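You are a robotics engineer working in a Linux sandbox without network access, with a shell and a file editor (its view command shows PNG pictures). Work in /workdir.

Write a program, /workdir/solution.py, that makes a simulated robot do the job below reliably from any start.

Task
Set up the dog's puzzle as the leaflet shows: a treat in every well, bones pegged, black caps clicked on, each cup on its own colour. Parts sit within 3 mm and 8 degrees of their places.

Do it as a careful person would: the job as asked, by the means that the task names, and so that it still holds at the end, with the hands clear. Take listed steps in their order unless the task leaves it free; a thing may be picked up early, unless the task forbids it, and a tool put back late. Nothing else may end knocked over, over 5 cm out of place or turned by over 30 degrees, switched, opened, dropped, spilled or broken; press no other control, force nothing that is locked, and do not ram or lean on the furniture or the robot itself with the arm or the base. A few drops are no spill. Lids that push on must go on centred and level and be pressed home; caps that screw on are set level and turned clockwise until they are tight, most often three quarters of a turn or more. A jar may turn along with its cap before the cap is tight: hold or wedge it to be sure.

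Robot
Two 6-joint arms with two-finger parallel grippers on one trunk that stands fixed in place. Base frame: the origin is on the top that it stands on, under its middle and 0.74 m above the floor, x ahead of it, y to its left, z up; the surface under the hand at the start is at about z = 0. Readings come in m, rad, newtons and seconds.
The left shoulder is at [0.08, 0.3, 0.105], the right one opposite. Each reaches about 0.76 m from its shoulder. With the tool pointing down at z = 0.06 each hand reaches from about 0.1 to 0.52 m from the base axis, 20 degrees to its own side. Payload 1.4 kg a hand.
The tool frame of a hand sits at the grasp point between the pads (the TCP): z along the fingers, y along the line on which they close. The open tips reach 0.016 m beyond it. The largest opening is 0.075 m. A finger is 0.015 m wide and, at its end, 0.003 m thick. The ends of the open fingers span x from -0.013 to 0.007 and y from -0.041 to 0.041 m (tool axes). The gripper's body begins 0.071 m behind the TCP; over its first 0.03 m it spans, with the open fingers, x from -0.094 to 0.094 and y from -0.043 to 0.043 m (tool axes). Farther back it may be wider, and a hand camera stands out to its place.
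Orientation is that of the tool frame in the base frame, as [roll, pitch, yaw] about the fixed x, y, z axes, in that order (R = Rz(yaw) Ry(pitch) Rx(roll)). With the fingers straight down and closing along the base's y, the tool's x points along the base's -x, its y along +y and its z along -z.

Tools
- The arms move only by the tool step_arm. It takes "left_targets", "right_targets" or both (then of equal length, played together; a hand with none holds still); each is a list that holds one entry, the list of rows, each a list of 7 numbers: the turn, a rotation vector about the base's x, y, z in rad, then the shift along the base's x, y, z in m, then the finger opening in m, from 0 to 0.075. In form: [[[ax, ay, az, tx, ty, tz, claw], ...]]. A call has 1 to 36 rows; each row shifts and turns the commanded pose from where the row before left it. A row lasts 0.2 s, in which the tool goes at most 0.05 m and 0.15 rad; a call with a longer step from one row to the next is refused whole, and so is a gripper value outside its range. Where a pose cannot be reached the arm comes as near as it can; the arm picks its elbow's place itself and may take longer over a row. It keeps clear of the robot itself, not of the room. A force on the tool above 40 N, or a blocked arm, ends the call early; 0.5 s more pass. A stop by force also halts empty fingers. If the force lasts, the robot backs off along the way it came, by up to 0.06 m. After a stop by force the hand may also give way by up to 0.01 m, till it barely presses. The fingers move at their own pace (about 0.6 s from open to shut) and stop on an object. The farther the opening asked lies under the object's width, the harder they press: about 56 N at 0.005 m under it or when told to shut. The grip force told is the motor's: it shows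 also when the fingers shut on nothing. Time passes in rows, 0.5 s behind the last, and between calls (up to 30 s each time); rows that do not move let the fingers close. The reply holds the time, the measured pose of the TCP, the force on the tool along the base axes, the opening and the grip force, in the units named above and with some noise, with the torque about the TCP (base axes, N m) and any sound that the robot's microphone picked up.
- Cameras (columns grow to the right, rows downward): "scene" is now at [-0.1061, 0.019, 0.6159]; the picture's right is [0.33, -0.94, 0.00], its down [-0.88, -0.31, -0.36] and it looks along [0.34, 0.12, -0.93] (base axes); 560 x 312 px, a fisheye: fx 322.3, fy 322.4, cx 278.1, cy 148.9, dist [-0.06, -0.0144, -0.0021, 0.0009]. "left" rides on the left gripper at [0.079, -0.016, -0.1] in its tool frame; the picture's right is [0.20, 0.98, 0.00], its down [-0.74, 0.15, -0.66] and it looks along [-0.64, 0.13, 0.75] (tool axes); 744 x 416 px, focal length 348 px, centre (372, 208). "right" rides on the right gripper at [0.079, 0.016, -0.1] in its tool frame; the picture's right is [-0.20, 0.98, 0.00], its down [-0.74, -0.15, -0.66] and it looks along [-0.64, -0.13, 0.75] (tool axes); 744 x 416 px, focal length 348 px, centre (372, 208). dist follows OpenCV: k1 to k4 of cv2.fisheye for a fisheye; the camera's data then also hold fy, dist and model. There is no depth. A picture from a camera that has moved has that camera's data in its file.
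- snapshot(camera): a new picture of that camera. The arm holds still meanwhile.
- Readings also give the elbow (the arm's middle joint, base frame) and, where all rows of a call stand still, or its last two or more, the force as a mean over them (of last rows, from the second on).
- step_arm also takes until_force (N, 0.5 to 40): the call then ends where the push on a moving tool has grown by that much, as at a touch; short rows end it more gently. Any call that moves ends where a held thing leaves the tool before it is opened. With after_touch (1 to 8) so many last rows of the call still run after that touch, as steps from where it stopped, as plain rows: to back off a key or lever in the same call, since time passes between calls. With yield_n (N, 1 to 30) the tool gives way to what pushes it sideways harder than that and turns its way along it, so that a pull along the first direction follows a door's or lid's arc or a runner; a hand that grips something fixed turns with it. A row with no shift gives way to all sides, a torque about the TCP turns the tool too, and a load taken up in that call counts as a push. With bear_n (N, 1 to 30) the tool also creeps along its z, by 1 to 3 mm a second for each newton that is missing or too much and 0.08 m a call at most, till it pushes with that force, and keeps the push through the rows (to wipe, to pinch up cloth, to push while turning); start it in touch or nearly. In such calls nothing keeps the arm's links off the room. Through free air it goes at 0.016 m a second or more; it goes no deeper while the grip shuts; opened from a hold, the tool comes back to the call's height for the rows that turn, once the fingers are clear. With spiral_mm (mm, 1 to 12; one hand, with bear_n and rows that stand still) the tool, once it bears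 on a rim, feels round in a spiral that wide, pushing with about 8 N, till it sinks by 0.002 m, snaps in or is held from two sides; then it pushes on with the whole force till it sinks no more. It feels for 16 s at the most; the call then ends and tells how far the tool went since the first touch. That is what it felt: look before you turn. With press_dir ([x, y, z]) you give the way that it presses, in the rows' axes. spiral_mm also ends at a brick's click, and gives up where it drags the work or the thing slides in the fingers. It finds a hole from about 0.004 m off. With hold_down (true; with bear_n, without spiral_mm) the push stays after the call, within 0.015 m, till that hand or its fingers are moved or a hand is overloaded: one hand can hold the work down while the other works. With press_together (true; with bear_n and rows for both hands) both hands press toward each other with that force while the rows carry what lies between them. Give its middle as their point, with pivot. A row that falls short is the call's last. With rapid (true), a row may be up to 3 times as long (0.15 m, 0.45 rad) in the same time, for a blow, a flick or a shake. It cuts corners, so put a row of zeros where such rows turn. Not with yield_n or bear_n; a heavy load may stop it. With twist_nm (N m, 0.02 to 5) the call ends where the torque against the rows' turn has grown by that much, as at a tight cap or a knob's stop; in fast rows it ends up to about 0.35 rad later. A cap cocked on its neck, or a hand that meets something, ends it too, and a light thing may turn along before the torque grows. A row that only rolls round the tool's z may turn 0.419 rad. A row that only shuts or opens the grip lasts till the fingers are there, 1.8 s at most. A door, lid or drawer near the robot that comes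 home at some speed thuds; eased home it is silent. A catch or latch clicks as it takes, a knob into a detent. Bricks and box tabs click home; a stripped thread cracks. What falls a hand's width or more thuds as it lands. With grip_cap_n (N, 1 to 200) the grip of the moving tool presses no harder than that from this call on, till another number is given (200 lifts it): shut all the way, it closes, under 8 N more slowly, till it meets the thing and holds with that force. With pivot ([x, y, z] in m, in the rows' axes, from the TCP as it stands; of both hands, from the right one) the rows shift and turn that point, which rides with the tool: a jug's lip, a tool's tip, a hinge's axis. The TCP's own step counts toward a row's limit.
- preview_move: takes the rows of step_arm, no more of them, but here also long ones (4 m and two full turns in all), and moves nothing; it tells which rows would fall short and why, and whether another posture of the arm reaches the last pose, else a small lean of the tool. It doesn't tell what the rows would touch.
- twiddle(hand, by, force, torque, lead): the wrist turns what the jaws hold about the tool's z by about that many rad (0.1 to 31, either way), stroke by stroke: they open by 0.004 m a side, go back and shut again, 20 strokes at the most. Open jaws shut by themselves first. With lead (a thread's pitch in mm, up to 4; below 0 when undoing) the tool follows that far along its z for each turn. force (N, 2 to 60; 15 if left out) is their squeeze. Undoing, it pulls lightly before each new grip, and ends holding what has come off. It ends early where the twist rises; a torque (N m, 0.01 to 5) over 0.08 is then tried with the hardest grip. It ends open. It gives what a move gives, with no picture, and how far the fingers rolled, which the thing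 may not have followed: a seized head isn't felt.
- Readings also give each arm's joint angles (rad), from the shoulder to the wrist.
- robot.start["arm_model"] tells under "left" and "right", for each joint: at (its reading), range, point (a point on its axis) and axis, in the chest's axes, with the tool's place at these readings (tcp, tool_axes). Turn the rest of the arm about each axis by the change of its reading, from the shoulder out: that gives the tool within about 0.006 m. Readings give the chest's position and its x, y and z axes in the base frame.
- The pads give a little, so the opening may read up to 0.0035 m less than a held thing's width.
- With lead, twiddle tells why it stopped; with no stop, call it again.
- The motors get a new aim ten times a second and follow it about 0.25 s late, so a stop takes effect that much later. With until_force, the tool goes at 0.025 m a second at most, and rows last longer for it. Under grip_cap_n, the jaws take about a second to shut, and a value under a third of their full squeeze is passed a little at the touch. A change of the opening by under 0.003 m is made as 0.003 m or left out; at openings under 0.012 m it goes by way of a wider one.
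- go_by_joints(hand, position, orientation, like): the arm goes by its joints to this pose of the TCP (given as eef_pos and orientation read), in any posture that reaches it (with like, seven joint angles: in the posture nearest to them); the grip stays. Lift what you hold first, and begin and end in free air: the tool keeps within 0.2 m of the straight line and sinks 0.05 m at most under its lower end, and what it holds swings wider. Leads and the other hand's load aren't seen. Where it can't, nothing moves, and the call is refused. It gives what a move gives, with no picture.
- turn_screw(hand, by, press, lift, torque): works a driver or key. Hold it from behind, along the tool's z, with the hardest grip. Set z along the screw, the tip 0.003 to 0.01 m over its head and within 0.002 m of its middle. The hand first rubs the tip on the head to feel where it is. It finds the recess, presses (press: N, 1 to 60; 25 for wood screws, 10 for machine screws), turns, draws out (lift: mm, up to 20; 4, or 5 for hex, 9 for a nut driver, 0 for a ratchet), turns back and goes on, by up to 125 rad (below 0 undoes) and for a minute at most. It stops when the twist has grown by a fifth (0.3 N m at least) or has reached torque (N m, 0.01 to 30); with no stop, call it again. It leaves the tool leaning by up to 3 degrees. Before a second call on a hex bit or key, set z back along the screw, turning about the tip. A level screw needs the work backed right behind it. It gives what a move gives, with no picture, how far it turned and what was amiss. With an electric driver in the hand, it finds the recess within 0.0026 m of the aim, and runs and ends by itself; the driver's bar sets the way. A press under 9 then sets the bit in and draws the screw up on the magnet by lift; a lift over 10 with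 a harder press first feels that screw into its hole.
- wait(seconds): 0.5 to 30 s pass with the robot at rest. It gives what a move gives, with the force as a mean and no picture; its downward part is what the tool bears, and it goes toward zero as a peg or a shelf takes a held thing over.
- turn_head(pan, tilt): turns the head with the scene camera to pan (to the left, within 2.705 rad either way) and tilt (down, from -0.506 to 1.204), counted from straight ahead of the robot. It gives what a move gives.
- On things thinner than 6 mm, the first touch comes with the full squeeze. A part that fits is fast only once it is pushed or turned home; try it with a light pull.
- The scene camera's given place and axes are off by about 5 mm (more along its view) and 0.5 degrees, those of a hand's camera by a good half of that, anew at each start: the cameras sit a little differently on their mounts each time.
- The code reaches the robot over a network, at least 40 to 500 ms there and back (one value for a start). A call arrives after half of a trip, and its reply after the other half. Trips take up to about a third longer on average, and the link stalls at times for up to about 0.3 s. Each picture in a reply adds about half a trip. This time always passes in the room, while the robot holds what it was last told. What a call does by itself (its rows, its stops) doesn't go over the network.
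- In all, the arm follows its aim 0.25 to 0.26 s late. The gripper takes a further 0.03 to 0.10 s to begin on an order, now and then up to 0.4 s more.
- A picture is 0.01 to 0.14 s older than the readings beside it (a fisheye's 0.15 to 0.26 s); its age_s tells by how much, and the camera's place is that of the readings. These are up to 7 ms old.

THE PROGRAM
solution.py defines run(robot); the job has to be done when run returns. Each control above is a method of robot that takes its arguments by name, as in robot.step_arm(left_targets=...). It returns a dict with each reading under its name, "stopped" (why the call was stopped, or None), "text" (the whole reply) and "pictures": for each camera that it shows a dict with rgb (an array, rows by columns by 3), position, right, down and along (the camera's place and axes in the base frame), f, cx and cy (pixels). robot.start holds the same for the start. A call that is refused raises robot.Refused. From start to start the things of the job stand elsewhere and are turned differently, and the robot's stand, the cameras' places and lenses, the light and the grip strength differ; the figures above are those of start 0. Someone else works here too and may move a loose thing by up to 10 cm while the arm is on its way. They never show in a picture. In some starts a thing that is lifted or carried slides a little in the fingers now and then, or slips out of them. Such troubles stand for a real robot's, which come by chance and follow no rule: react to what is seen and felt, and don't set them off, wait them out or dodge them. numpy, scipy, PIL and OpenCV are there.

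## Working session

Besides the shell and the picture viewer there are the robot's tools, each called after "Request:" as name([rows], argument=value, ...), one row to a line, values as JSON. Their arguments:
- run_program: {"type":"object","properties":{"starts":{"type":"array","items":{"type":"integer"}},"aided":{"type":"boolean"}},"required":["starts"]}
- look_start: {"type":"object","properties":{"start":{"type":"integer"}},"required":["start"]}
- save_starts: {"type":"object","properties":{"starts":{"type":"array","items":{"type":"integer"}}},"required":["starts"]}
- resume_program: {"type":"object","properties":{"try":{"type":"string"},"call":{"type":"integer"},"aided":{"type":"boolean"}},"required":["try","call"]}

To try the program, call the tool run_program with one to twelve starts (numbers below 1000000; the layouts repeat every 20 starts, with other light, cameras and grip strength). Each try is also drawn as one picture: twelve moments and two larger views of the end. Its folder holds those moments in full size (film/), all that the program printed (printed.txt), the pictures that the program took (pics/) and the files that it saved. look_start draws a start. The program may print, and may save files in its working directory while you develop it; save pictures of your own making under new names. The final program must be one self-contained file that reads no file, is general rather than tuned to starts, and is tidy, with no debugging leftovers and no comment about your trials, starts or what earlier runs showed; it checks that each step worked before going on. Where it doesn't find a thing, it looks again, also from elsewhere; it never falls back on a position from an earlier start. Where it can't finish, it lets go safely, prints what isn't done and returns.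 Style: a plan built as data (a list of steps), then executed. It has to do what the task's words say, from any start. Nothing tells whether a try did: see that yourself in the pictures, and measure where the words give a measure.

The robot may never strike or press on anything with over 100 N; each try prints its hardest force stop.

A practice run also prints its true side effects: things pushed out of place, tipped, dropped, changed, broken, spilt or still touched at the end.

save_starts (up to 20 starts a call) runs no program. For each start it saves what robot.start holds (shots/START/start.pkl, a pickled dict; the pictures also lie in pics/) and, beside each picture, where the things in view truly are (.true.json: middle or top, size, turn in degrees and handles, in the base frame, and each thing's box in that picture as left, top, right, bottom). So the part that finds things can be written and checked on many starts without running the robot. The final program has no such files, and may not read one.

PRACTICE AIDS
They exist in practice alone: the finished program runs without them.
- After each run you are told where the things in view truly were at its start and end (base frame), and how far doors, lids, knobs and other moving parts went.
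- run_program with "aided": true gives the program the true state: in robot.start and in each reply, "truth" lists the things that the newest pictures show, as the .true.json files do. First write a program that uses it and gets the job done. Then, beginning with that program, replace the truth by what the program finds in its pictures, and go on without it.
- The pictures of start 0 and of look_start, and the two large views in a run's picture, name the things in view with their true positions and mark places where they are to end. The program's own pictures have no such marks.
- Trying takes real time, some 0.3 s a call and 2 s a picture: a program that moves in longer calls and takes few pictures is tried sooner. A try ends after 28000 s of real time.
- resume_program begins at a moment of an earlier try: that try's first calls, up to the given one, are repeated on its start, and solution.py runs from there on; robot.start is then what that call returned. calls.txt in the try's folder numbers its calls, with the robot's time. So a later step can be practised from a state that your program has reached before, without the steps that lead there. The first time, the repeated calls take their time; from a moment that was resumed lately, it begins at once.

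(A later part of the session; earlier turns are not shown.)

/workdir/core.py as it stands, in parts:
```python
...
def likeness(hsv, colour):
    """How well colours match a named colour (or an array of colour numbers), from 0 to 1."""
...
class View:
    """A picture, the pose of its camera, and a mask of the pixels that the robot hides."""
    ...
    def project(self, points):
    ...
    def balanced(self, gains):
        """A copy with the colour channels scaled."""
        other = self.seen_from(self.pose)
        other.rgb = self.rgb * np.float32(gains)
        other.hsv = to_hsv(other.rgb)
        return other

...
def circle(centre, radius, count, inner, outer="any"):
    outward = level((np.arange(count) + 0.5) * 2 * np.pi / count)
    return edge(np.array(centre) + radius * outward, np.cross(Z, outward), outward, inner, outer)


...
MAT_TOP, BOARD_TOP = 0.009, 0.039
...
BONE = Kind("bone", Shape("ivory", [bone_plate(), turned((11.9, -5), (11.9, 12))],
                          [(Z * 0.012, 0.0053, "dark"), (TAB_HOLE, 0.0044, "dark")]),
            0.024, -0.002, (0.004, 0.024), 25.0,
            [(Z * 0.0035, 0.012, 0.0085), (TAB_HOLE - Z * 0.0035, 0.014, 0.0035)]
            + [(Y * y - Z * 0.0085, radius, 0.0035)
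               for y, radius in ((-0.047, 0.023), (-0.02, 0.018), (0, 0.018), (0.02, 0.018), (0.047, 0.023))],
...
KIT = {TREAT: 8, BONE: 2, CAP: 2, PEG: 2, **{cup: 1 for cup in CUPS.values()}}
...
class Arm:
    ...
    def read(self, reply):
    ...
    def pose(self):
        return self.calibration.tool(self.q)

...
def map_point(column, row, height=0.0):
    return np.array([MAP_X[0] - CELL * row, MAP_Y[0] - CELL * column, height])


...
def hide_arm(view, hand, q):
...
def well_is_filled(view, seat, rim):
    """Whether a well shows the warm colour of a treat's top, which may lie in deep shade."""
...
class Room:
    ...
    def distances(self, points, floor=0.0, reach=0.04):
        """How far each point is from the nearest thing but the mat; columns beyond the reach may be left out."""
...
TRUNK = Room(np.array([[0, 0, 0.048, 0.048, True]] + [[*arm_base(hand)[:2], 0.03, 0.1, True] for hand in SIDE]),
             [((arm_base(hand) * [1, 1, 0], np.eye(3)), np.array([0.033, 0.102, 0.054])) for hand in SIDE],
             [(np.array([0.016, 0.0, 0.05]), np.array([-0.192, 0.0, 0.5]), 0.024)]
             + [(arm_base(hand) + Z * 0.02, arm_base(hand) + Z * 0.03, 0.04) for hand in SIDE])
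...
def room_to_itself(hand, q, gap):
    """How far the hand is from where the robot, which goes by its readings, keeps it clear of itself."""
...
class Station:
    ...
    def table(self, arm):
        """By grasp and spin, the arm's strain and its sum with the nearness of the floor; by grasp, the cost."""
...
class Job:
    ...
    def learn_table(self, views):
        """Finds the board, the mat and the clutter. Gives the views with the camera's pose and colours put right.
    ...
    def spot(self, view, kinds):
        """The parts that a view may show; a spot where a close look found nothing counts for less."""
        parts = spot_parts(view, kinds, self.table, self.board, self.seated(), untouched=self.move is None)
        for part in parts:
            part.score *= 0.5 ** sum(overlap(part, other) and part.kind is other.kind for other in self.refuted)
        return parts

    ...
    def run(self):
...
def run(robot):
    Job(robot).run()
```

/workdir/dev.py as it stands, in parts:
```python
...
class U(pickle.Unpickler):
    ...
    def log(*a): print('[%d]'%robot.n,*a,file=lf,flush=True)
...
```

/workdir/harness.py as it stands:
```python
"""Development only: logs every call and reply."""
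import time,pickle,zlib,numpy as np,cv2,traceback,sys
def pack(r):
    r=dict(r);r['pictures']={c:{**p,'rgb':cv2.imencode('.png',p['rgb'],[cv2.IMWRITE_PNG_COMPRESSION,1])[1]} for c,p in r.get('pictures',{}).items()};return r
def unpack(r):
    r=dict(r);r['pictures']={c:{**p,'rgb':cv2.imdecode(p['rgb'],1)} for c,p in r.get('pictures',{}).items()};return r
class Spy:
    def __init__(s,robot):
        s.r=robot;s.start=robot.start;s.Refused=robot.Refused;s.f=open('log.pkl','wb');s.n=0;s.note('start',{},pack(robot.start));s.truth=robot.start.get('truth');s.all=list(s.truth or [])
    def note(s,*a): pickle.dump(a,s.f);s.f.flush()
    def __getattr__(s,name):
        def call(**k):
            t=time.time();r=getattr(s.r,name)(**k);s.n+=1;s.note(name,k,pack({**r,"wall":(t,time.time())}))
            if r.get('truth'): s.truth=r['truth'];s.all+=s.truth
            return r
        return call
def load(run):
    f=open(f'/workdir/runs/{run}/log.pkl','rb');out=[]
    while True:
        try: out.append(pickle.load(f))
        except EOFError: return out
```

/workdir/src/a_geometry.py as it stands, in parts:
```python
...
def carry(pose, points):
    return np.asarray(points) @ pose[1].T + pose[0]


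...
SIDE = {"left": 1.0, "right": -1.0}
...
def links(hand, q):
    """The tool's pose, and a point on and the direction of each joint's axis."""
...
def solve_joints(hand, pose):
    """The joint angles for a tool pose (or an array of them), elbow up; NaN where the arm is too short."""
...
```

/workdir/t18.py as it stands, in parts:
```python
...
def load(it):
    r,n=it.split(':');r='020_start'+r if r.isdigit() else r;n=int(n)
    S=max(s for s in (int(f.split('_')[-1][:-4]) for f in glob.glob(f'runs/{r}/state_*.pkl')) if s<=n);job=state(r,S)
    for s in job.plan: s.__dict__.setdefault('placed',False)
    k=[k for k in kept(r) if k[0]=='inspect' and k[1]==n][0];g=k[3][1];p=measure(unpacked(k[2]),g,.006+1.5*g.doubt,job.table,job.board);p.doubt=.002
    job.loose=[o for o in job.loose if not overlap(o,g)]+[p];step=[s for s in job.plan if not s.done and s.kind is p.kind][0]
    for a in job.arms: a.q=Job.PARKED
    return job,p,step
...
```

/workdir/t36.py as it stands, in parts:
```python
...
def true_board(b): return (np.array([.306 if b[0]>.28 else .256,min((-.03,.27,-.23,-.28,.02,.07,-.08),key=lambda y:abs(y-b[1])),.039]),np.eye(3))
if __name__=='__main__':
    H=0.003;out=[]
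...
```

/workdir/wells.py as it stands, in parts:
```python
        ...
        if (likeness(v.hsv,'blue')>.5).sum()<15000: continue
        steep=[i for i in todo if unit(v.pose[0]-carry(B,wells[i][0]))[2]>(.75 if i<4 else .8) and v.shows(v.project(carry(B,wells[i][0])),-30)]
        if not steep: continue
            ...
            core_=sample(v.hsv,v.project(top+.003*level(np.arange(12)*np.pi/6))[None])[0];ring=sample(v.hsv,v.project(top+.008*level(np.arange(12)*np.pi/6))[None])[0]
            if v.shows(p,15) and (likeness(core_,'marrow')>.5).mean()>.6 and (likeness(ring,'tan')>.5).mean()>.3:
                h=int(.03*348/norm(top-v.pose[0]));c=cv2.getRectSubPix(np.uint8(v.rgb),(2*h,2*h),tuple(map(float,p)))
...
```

View /workdir/v/a.png

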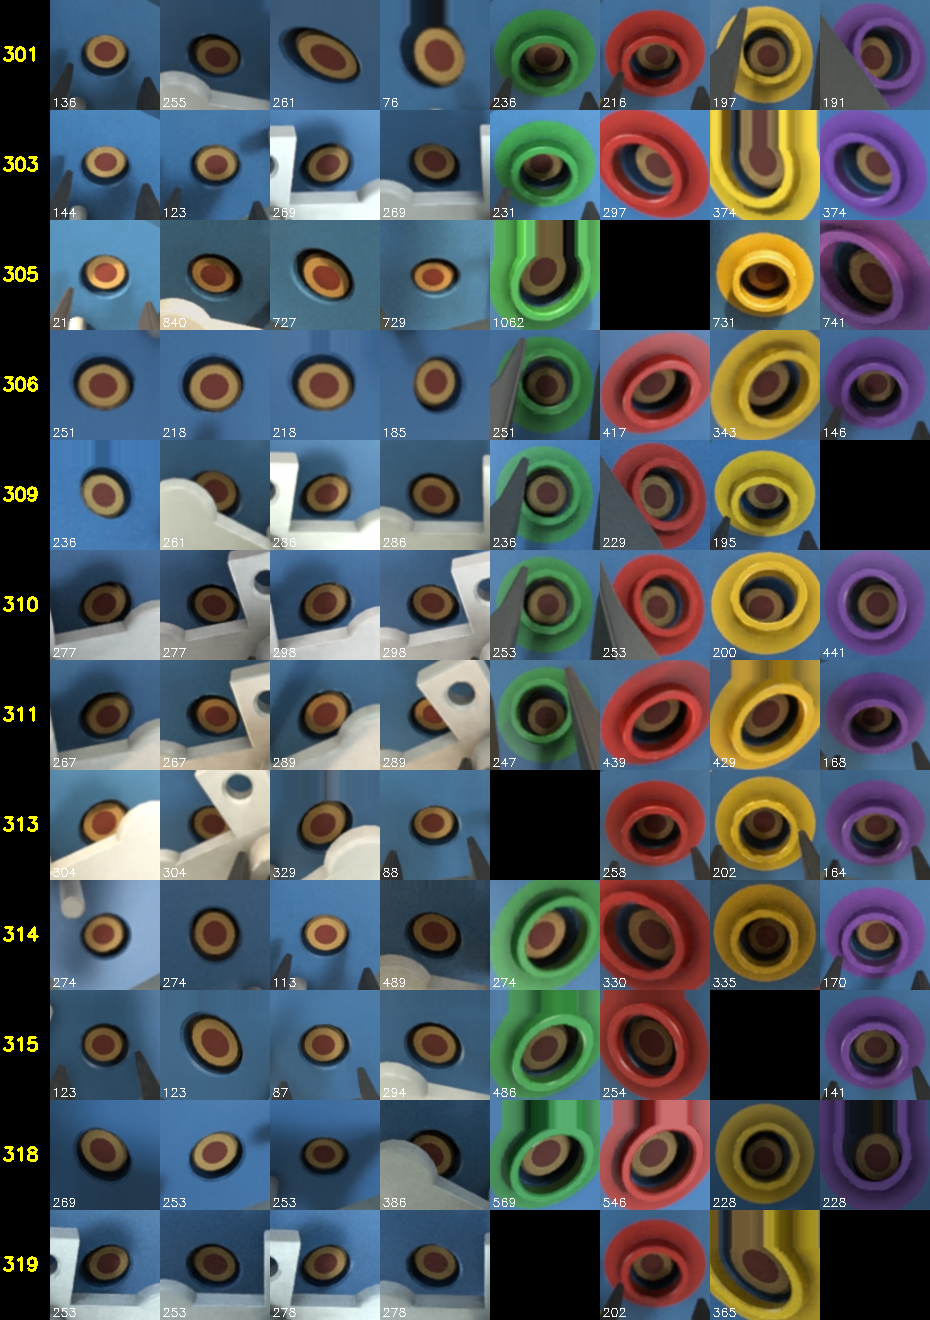

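```bash
cd /workdir; python3 - <<'E'
s=open('wells.py').read()
s=s.replace("(likeness(core_,'marrow')>.5).mean()>.6 and (likeness(ring,'tan')>.5).mean()>.3","well_is_filled(v,(carry(fit.pose,wells[i][0]-Z*.012),np.eye(3)),fit.pose[0][2]+wells[i][1]) and core_[:,2].mean()<.62 and np.median(ring[:,0])<60 and (likeness(core_,'marrow')>.3).mean()>.3 and (likeness(ring,'warm')>.3).mean()>.2")
s=s.replace("else .8)","else .74)")
open('wells.py','w').write(s)
E
(python3 wells.py v/w1.png '027_start305' '027_start309' > /tmp/w1.txt 2>&1 &  python3 wells.py v/w2.png '027_start31[359]' >/tmp/w2.txt 2>&1; wait); cat /tmp/w1.txt /tmp/w2.txt; python3 -c "
import cv2,numpy as np
cv2.imwrite('/workdir/v/a.png',np.vstack([cv2.imread('/workdir/v/w%d.png'%i) for i in (1,2)]))"
```

```text
runs/027_start305 7
runs/027_start309 8
runs/027_start313 8
runs/027_start315 8
runs/027_start319 7
```

View /workdir/v/a.png

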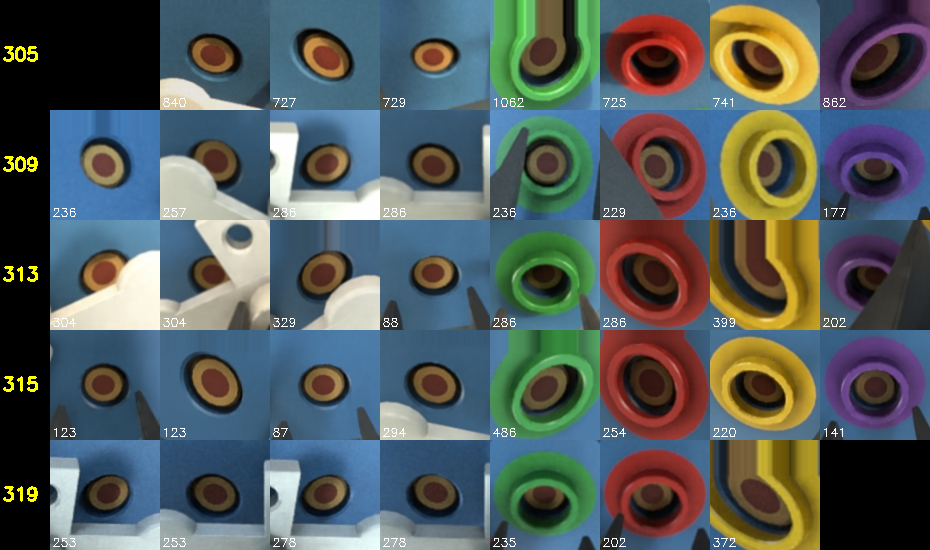

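```bash
cd /workdir; cat > pm.py <<'E'
import sys,glob,cv2,numpy as np
r=sys.argv[1];a,b=int(sys.argv[2]),int(sys.argv[3]);cols=int(sys.argv[4]) if len(sys.argv)>4 else 4
num=lambda f:int(f.split('/')[-1].split('_')[0])
fs=[f for f in sorted(glob.glob(f'/workdir/runs/{r}/pics/*.png'),key=num) if a<=num(f)<=b]
if len(sys.argv)>5: fs=[f for f in fs if num(f) in map(int,sys.argv[5:])]
w=1600//cols;T=[]
for f in fs:
    im=cv2.resize(cv2.imread(f),(w,int(w*.56)),interpolation=cv2.INTER_AREA);cv2.putText(im,f.split('/')[-1][:-4],(3,16),0,.55,(0,255,255),2);T.append(im)
while len(T)%cols: T.append(0*T[0])
cv2.imwrite('/workdir/v/a.png',np.vstack([np.hstack(T[i:i+cols]) for i in range(0,len(T),cols)]));print(len(fs))
E
python3 pm.py 027_start319 140 170 4; cp v/a.png v/b.png; cd runs/027_start305; grep -n "" printed.txt; ls pics/*scene.png | xargs -n1 basename | sort -n | tr '\n' ' '
```

```text
6
1:treat 1: the treat is not where it was seen
2:treat 5: the treat is not where it was seen
3:treat 5: the treat is not where it was seen
4:treat 5: the treat is not where it was seen
5:treat 5: the treat is not where it was seen
6:treat 8: the treat is not where it was seen
7:treat 8: the treat is not where it was seen
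8:treat 8: the treat is not where it was seen
9:treat 8: no treat is to be seen
000_scene.png 007_scene.png 013_scene.png 133_scene.png 218_scene.png 274_scene.png 282_scene.png 290_scene.png 316_scene.png 320_scene.png 491_scene.png 495_scene.png 512_scene.png 516_scene.png 520_scene.png 541_scene.png 545_scene.png 549_scene.png 592_scene.png 596_scene.png 600_scene.png 711_scene.png 715_scene.png 719_scene.png 
```

View /workdir/v/b.png

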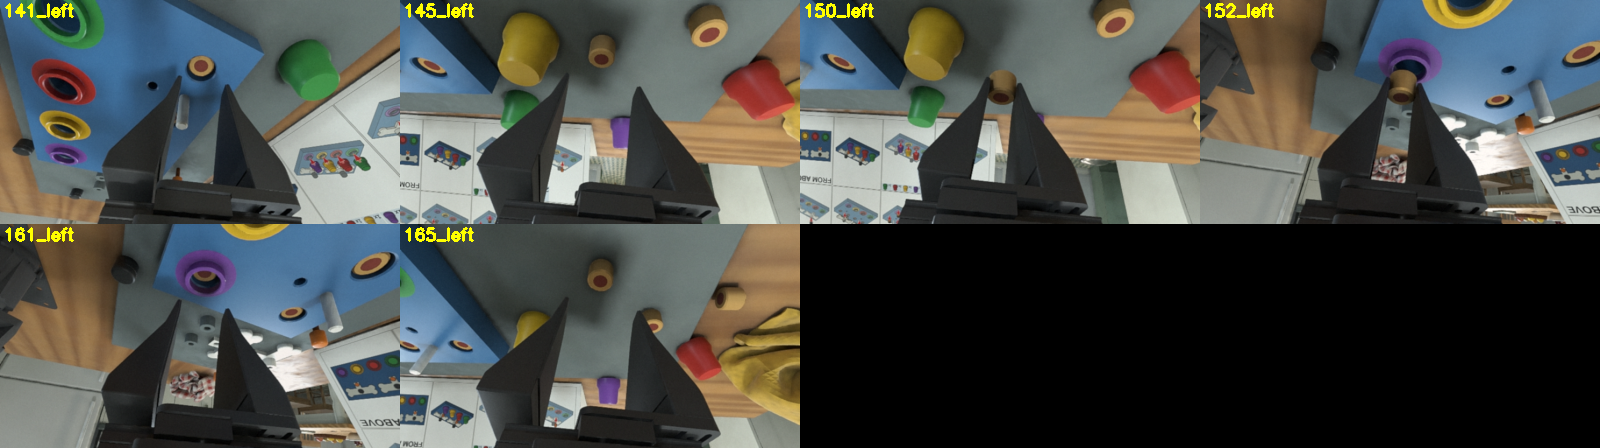

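```bash
cd /workdir; ls runs/027_start305/pics/*.png | xargs -n1 basename | sort -n | sed 's/.png//;s/_left/L/;s/_right/R/;s/_scene/S/' | tr '\n' ' ' | cut -c1-1500; python3 - <<'E'
import glob,subprocess
num=lambda f:int(f.split('/')[-1].split('_')[0])
fs=sorted(glob.glob('/workdir/runs/027_start305/pics/*.png'),key=num)
sel=[]
for i,f in enumerate(fs):
    if 'scene' in f and 'scene' not in fs[i-1] and i>8: sel+=[num(fs[i-2]),num(fs[i-1])]
print(sel)
subprocess.run(['python3','pm.py','027_start305','0','2000','4',*map(str,sel)])
E
```

```text
000L 000R 000S 007S 013S 017R 020R 023R 026R 029R 032R 035R 038R 041R 044R 046R 053L 056L 059L 061L 064L 066L 069L 071L 078R 080R 083R 088L 092R 095R 100L 102L 107R 112L 115L 121R 123R 125R 128R 130R 133S 136R 142R 144R 150R 155L 161L 163L 172L 175L 180L 183L 191L 194L 200L 202L 211L 214L 218S 220L 222L 231L 233L 242L 249L 251L 264R 270L 274S 276L 278L 282S 284R 286R 290S 292L 300L 302L 311L 316S 320S 322R 324R 326R 328R 330R 332R 334R 340L 344R 348L 354R 356R 359L 361L 363L 366L 368L 372R 375L 380R 385L 389R 394L 398R 401L 403L 405L 408R 411R 414L 417R 419R 422L 424L 426L 430R 432R 435L 437L 441R 445L 450R 455R 458R 464R 469L 475L 478L 486L 491S 495S 497R 499R 501R 503R 508L 512S 516S 520S 522R 524R 526R 528R 533L 535L 537L 541S 545S 549S 551R 553R 555R 557R 559R 561R 566L 571R 573R 576R 581L 583L 587R 589R 592S 596S 600S 602R 604R 606R 608R 610R 612R 614R 619L 623R 627L 633R 635R 638L 640L 642L 645L 647L 649L 652R 654R 660L 664R 668L 672R 675L 678R 681L 684R 688L 691R 693R 696L 698L 700L 703R 705R 708L 711S 715S 719S 721R 723R 725R 727R 729R 731R 736L 741R 743R 745R 750L 752L 757R 760L 762L 767R 772L 774L 776L 780R 782R 785L 788L 795L 797L 806L 811L 813L 820L 825R 827R 833R 835R 840R 847R 850R 852R 857R 859R 862R 868R 874L 879L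 881L 886L 890L 901L 908R 910R 915R 917R 923R 928R 930R 935R 943R 946R 952R 954R 958R 963R 966R 973R 975R 978R 984R 989L 991L 996L 998L 1003L 1008L 1016L 1019L 1025L 1027L 1032L 1036L 1041L 1044L 1050L 1052L 1057L 1062L 1065L 1067L 1072L 1074L 1079L 1
22
[128, 130, 211, 214, 264, 270, 276, 278, 284, 286, 302, 311, 478, 486, 503, 508, 535, 537, 587, 589, 705, 708]
```

View /workdir/v/a.png

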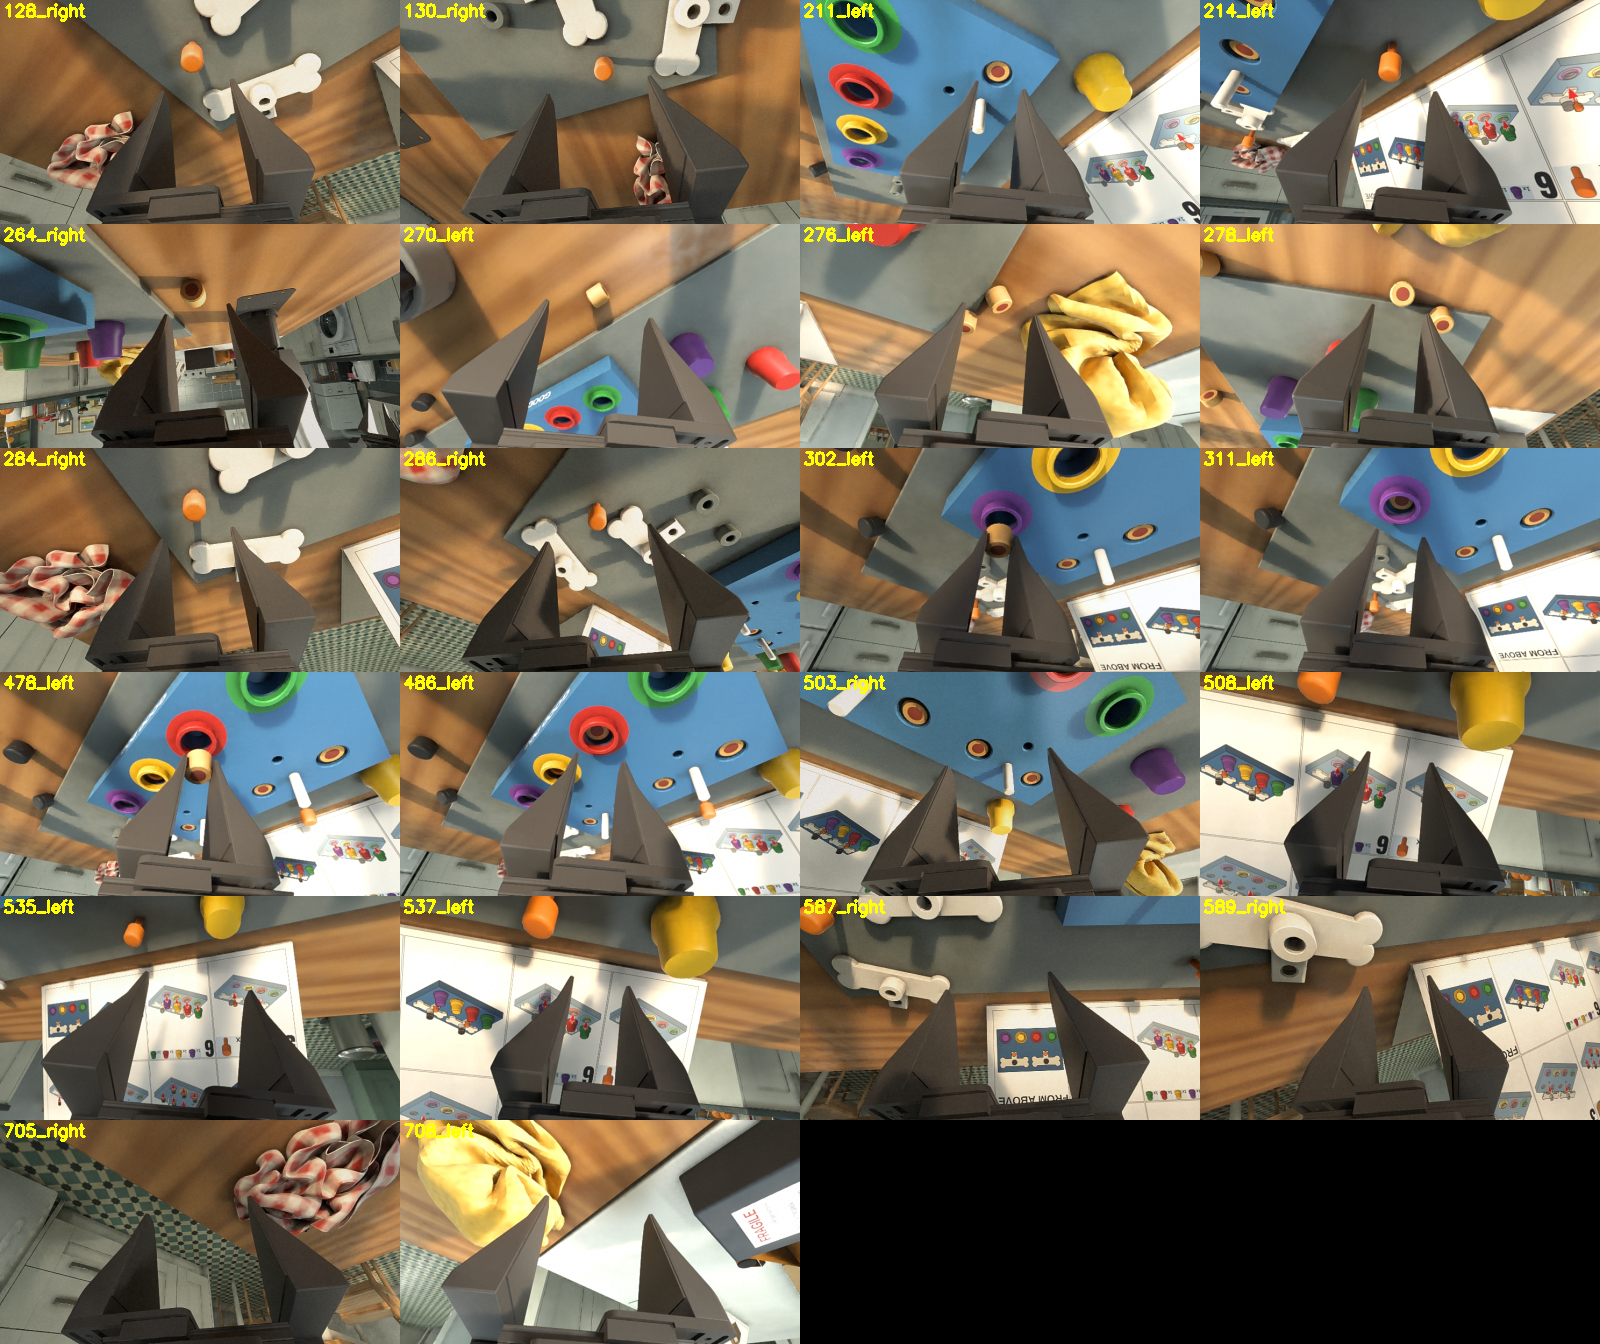

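```bash
cd /workdir; cat > pre.py <<'E'
import glob,subprocess,sys
r=sys.argv[1];k=int(sys.argv[2])
num=lambda f:int(f.split('/')[-1].split('_')[0])
fs=sorted(glob.glob(f'/workdir/runs/{r}/pics/*.png'),key=num)
sel=[]
for i,f in enumerate(fs):
    if 'scene' in f and 'scene' not in fs[i-1] and i>8: sel+=[num(g) for g in fs[i-k:i+1]]
print(sel)
subprocess.run(['python3','pm.py',r,'0','2000',sys.argv[3] if len(sys.argv)>3 else '4',*map(str,sel)])
E
python3 pre.py 027_start314 1; cp v/a.png v/b.png; python3 pre.py 027_start303 7
```

```text
20
[264, 272, 301, 306, 313, 317, 444, 448, 501, 511, 514, 523, 534, 543, 546, 554, 557, 564, 708, 711]
16
[297, 308, 311, 313, 315, 318, 320, 324, 349, 352, 359, 365, 371, 374, 382, 390]
```

View /workdir/v/b.png

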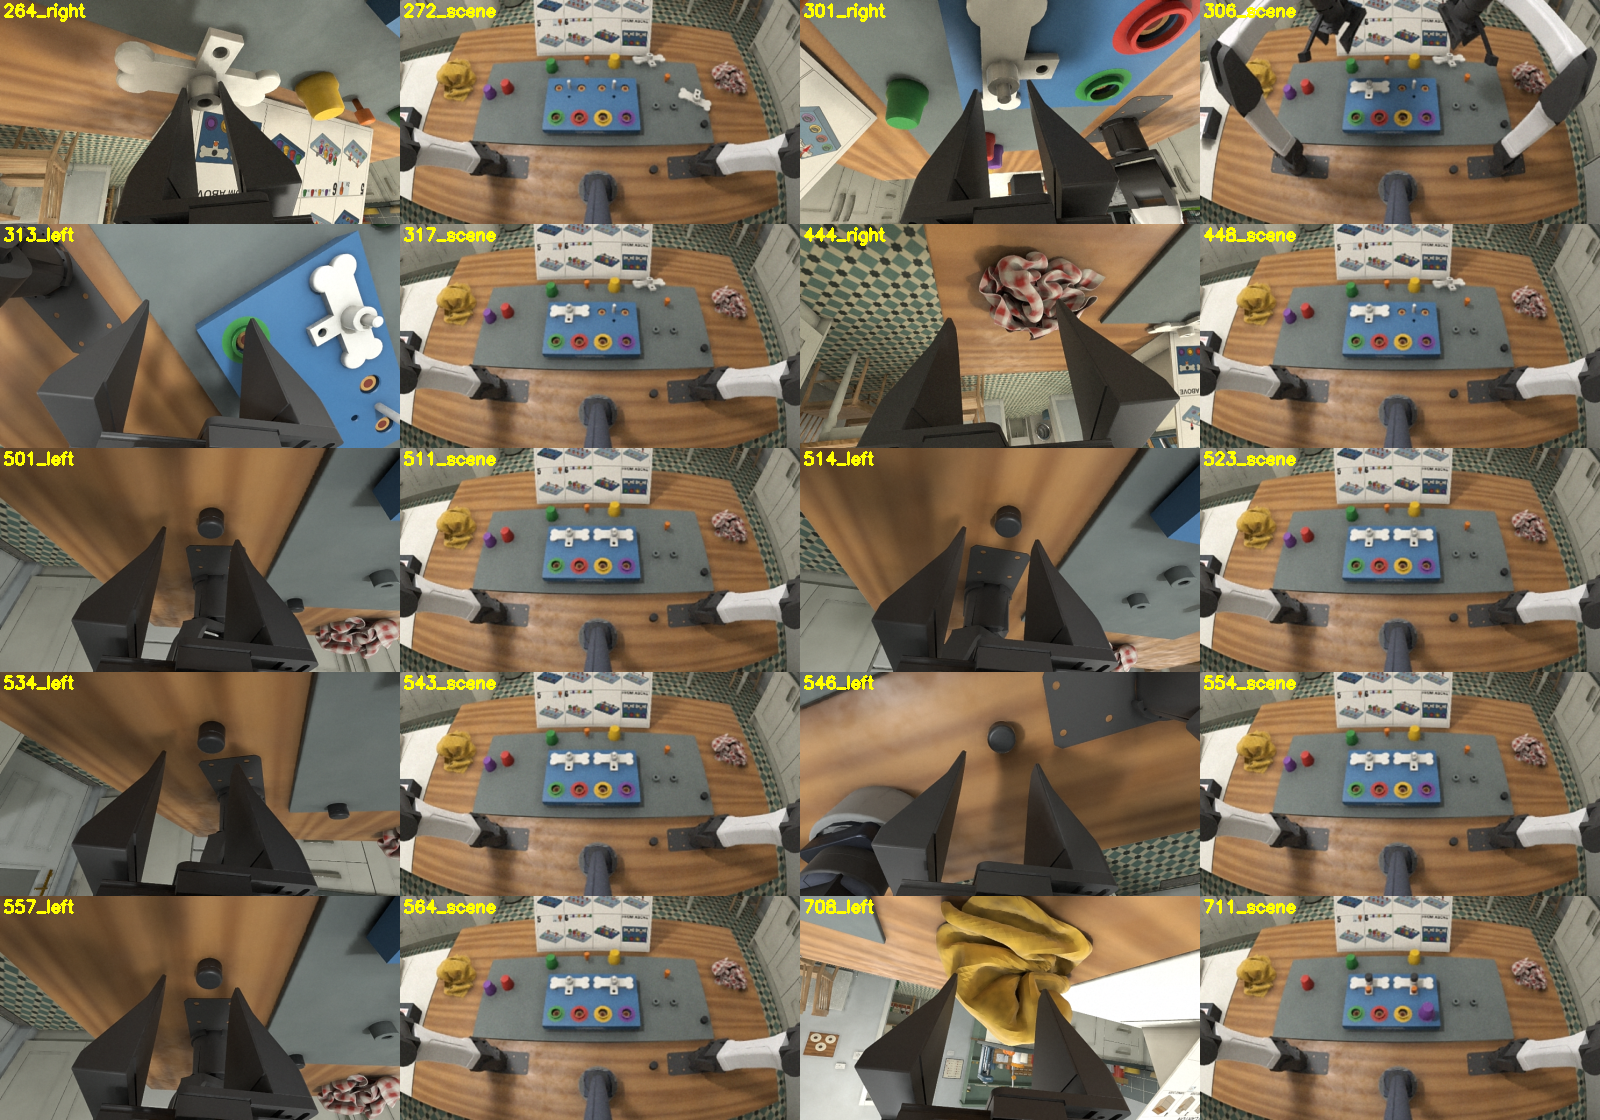

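View /workdir/v/a.png

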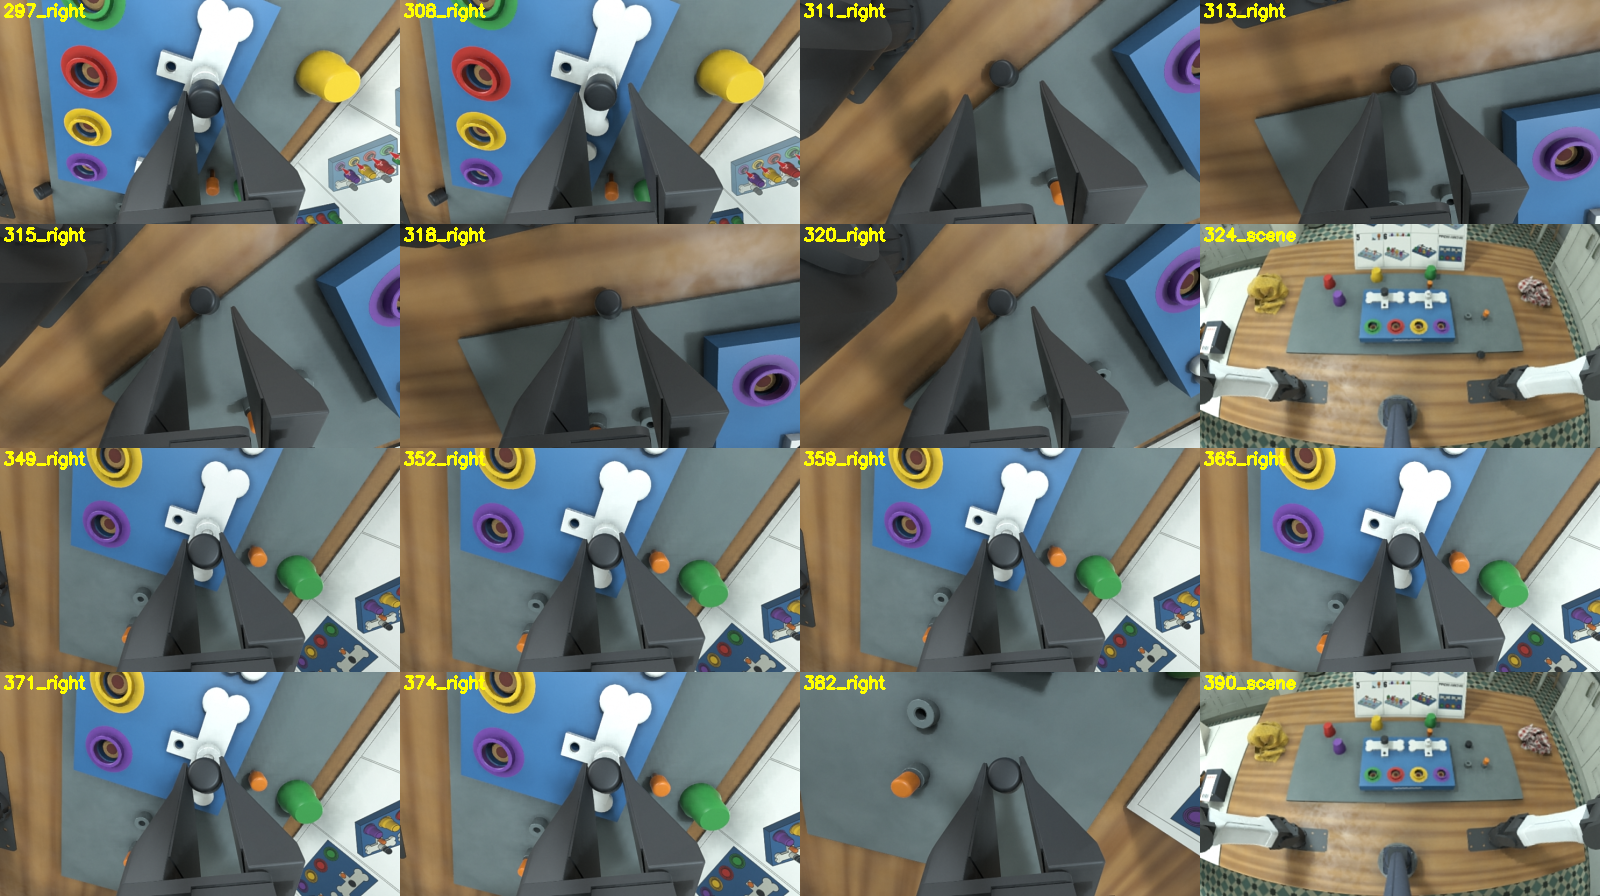

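```bash
cd /workdir; cat > hv.py <<'E'
"""offline head-view replay from a try's pics"""
from dev import *
import glob,types
def pic(f):
    j=json.load(open(f[:-4]+'.json'));j['rgb']=np.ascontiguousarray(cv2.imread(f)[...,::-1]);return j
def num(f): return int(f.split('/')[-1].split('_')[0])
def scenes(r): return sorted(glob.glob(f'/workdir/runs/{r}/pics/*scene.png'),key=num)[1:]
def view_of(f,q,job=None):
    v=View(pic(f),job and job.head)
    if job: v=v.balanced(job.gains)
    for h in SIDE: hide_arm(v,h,q)
    return v
def learn(r):
    fs=scenes(r);job=Job.__new__(Job);job.move=None;job.refuted=[]
    views=job.learn_table([view_of(fs[1],Job.PARKED),view_of(fs[0],Job.ACROSS)])
    return job,views
def draw(v,parts,job,k=2):
    im=cv2.resize(np.uint8(v.rgb.clip(0,255)),None,fx=k,fy=k,interpolation=cv2.INTER_CUBIC)
    for c in cv2.findContours(np.uint8(job.table.clutter),cv2.RETR_LIST,cv2.CHAIN_APPROX_NONE)[0]:
        cv2.polylines(im,[np.int32((v.project(np.array([map_point(*p[0],MAT_TOP/2) for p in c]))+.5)*k)],True,(255,0,255),1)
    for p in parts:
        if p.score>.3:
            x,y=np.int32((v.project(p.pose[0])+.5)*k).tolist();cv2.circle(im,(x,y),14,(0,255,0) if p.score>.4 else (255,255,0),1);cv2.putText(im,'%s%d'%(p.kind.name[0],p.score*100),(x+10,y-10),0,.42,(255,255,255),1)
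    return im
if __name__=='__main__':
    ims=[]
    for r in sys.argv[1:]:
        job,views=learn(r);ims.append(draw(views[0],job.spot(views[0],KIT),job)[:470])
    cv2.imwrite('v/a.png',np.vstack(ims)[...,::-1])
E
python3 hv.py 027_start314 027_start305
```

```text
(no output)
```

View /workdir/v/a.png

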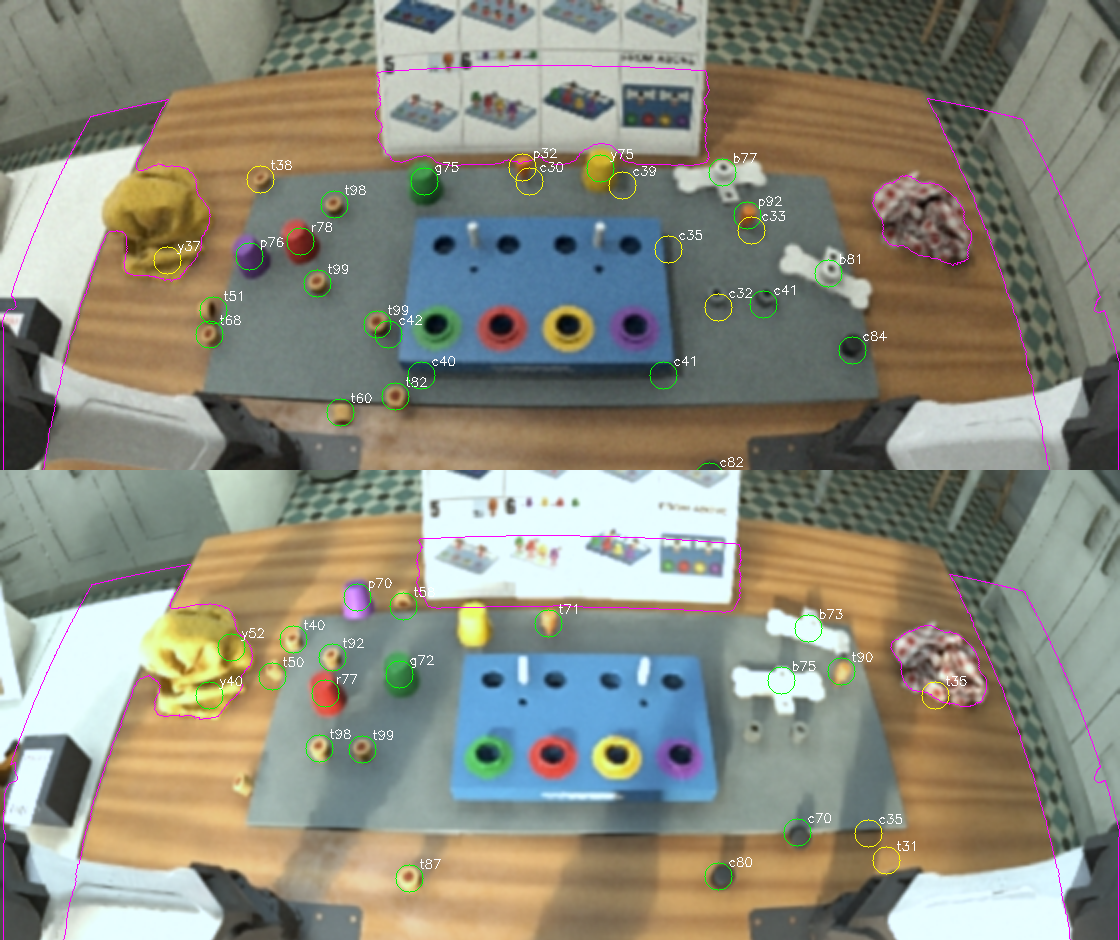

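```bash
cd /workdir; cat > t39.py <<'E'
from hv import *
job,views=learn('027_start314')
for s in job.plan[:9]: s.done=True
job.move=1
for f in scenes('027_start314')[2:7]:
    for q in (Job.PARKED,):
        v=view_of(f,q,job);print(num(f),[(round(float(p.score),2),np.int32(p.pose[0]*1000).tolist(),int(np.degrees(p.tilt))) for p in job.spot(v,KIT) if p.kind is BONE])
job,views=learn('027_start305');print(job.gains)
im=pic(scenes('027_start305')[1])['rgb']
for n,(x,y) in dict(peg=(841,200),peg2=(548,152),cup=(474,155),treat=(272,205),treat2=(242,315)).items():
    x//=2;y//=2;print(n);print(*[' '.join('%3d,%3d,%3d'%tuple(p) for p in row) for row in im[y-3:y+4:2,x-5:x+6:2]],sep='\n')
T=[]
for f,x,y in (('013_scene',420,100),('013_scene',237,78),('013_scene',135,110),('270_left',368,132),('276_left',370,140),('278_left',405,145),('128_right',356,105),('508_left',530,75)):
    im=cv2.imread(f'runs/027_start305/pics/{f}.png');h=24 if 'scene' in f else 70;c=cv2.getRectSubPix(im,(2*h,2*h),(x,y));c=cv2.resize(c,(200,200),interpolation=cv2.INTER_NEAREST)
    m=c.copy();m[c[...,2]>248]=(0,0,255);m[(c[...,2]>248)&(c[...,1]>248)]=(0,255,0);T.append(np.vstack([c,m]))
cv2.imwrite('v/a.png',np.hstack(T))
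E
python3 t39.py
```

```text
272 [(0.9, [278, -319, 21], 179), (0.27, [461, -150, 21], 179), (0.24, [496, -63, 12], 179)]
306 [(0.26, [458, -150, 21], 179), (0.24, [498, -64, 12], 179), (0.47, [151, -369, 21], 179), (0.4, [220, -522, 12], 0), (0.38, [218, -463, 12], 179)]
310 [(0.27, [460, -150, 21], 179), (0.24, [498, -64, 12], 179)]
317 [(0.29, [444, -179, 21], 179), (0.24, [498, -63, 12], 179)]
321 [(0.26, [458, -150, 21], 179), (0.24, [498, -63, 12], 179), (0.47, [149, -374, 21], 179), (0.4, [221, -521, 12], 179), (0.37, [217, -464, 12], 179)]
[0.9 1.  1.1]
peg
152,149,130 157,142,115 214,164,106 245,177, 93 238,170, 93 179,150,110
152,146,127 180,146,107 246,187,112 255,212,122 248,180, 89 205,162,108
148,139,118 199,155,104 255,208,125 255,226,143 250,196,120 191,157,115
138,131,110 191,146, 94 255,215,133 255,217,138 214,170,112 164,150,121
peg2
148,139,115 248,209,146 255,225,140 255,204,114 236,172,106 147,125,102
140,129,104 238,197,133 255,224,140 254,186, 96 200,128, 67 134,115, 95
137,130,109 220,180,126 255,213,132 248,167, 82 186,119, 70 129,115, 98
121,119,108 127,106, 79 230,167,101 227,149, 78 141,101, 72 116,112,102
cup
255,255,159 255,255,154 255,255,142 255,255,123 255,237, 88 219,180, 59
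255,255,176 255,255,186 255,255,173 255,255,138 255,242, 93 227,184, 53
255,255,150 255,255,169 255,255,164 255,255,133 255,241, 89 231,185, 48
255,255,127 255,255,151 255,255,149 255,255,125 255,242, 87 235,187, 44
treat
174,122, 73 249,188,125 236,173,101 255,204,119 211,162, 88 161,124, 71
189,136, 79 252,198,125 255,236,148 255,229,135 252,206,119 196,160,105
211,154, 92 220,162, 92 249,205,123 255,234,144 255,221,135 196,165,115
215,156, 91 218,158, 92 216,155, 87 239,182,106 217,164, 97 181,157,121
treat2
235,171,106 252,181,117 238,177,104 170,128, 61 163,125, 70 156,123, 82
237,175,112 212,147, 85 255,229,154 201,157, 82 170,131, 70 147,122, 80
243,196,129 255,250,178 255,245,161 248,202,114 229,179,104 167,141, 96
219,166,104 247,208,142 255,229,148 255,227,138 251,203,126 183,160,123
```

View /workdir/v/a.png

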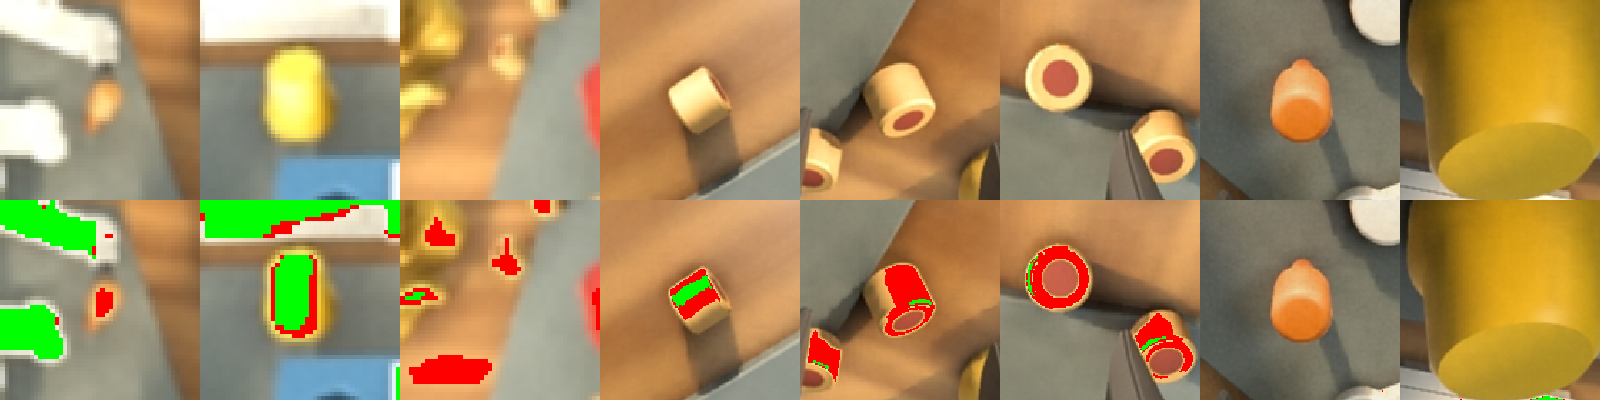

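```bash
cd /workdir; cat > t40.py <<'E'
from dev import *
from harness import load
import glob,re
np.set_printoptions(precision=2)
out=[]
for r in sorted(glob.glob('runs/02[016]_*')):
    txt=open(r+'/log.txt').read()
    if 'out of reach' not in txt: continue
    L=load(r[5:])
    for n,(name,k,rep) in enumerate(L):
        if name=='step_arm' and 'out of reach' in rep['text']:
            h='left' if 'left_targets' in k else 'right'
            q=solve_joints(h,(np.array(rep[h+'_eef_pos']),Rotation.from_euler('xyz',rep[h+'_orientation']).as_matrix()));g=rep[h+'_finger_gap']
            pose,P,_=links(h,q)
            seg=lambda a,b:TRUNK.distances(np.linspace(a,b,12),floor=-1).min()*1000
            print(r[5:],n,h,np.int32(pose[0]*1000),q,'own %.0f'%(room_to_itself(h,q,g)*1000),'fore %.0f wrist %.0f'%(seg(P[2],P[3]),seg(P[3],P[4])),[l for l in rep['text'].split('\n') if 'reach' in l][0][:150])
            out.append((h,q,g))
pickle.dump(out,open('/tmp/refused.pkl','wb'))
E
python3 t40.py
```

```text
021_start34 259 left [  44 -157   39] [ 1.58  0.55  1.48  0.71  1.48 -0.11] own 11 fore 116 wrist 141 left hand out of reach, approached as far as the arm can: row 5 (row 5: the arm would meet the robot's body; short by 0.006 m and 0.0 rad)
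026_start174 235 left [126 223  62] [ 0.38 -0.13  2.36  1.3   1.39  0.38] own 9 fore 166 wrist 158 left hand out of reach, approached as far as the arm can: row 18 (row 18: the arm would meet the robot's body; short by 0.003 m and 0.017 rad)
026_start174 258 right [119 191  68] [1.35 0.79 0.96 1.18 1.5  1.18] own 12 fore 176 wrist 158 right hand out of reach, approached as far as the arm can: row 11 (row 11: the arm would meet the robot's body; short by 0.003 m and 0.017 rad)
026_start174 274 left [115 221  32] [ 0.3  -0.02  2.47  1.17  1.32  0.42] own 2 fore 157 wrist 145 left hand out of reach, approached as far as the arm can: row 3 (row 3: the arm would meet the robot's body; short by 0.004 m and 0.0 rad)
026_start174 275 left [115 222  33] [ 0.3  -0.02  2.47  1.18  1.32  0.42] own 1 fore 157 wrist 145 left hand out of reach, approached as far as the arm can: row 1 (row 1: the arm would meet the robot's body; short by 0.007 m and 0.0 rad)
026_start174 362 left [  43 -156   35] [1.6  0.64 1.32 0.87 1.56 0.1 ] own 10 fore 113 wrist 128 left hand out of reach, approached as far as the arm can: row 5 (row 5: the arm would meet the robot's body; short by 0.005 m and 0.0 rad)
026_start174 375 left [  46 -154   37] [ 1.56  0.49  1.59  0.61  1.38 -0.34] own 11 fore 120 wrist 135 left hand out of reach, approached as far as the arm can: row 2 (row 2: the arm would meet the robot's body; short by 0.007 m and 0.0 rad)
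026_start174 384 left [  31 -152   72] [ 1.84  0.67  1.22  1.19  1.87 -1.46] own 10 fore 46 wrist 100 left hand out of reach, approached as far as the arm can: row 28 (row 28: the arm would meet the robot's body; short by 0.003 m and 0.017 rad)
```

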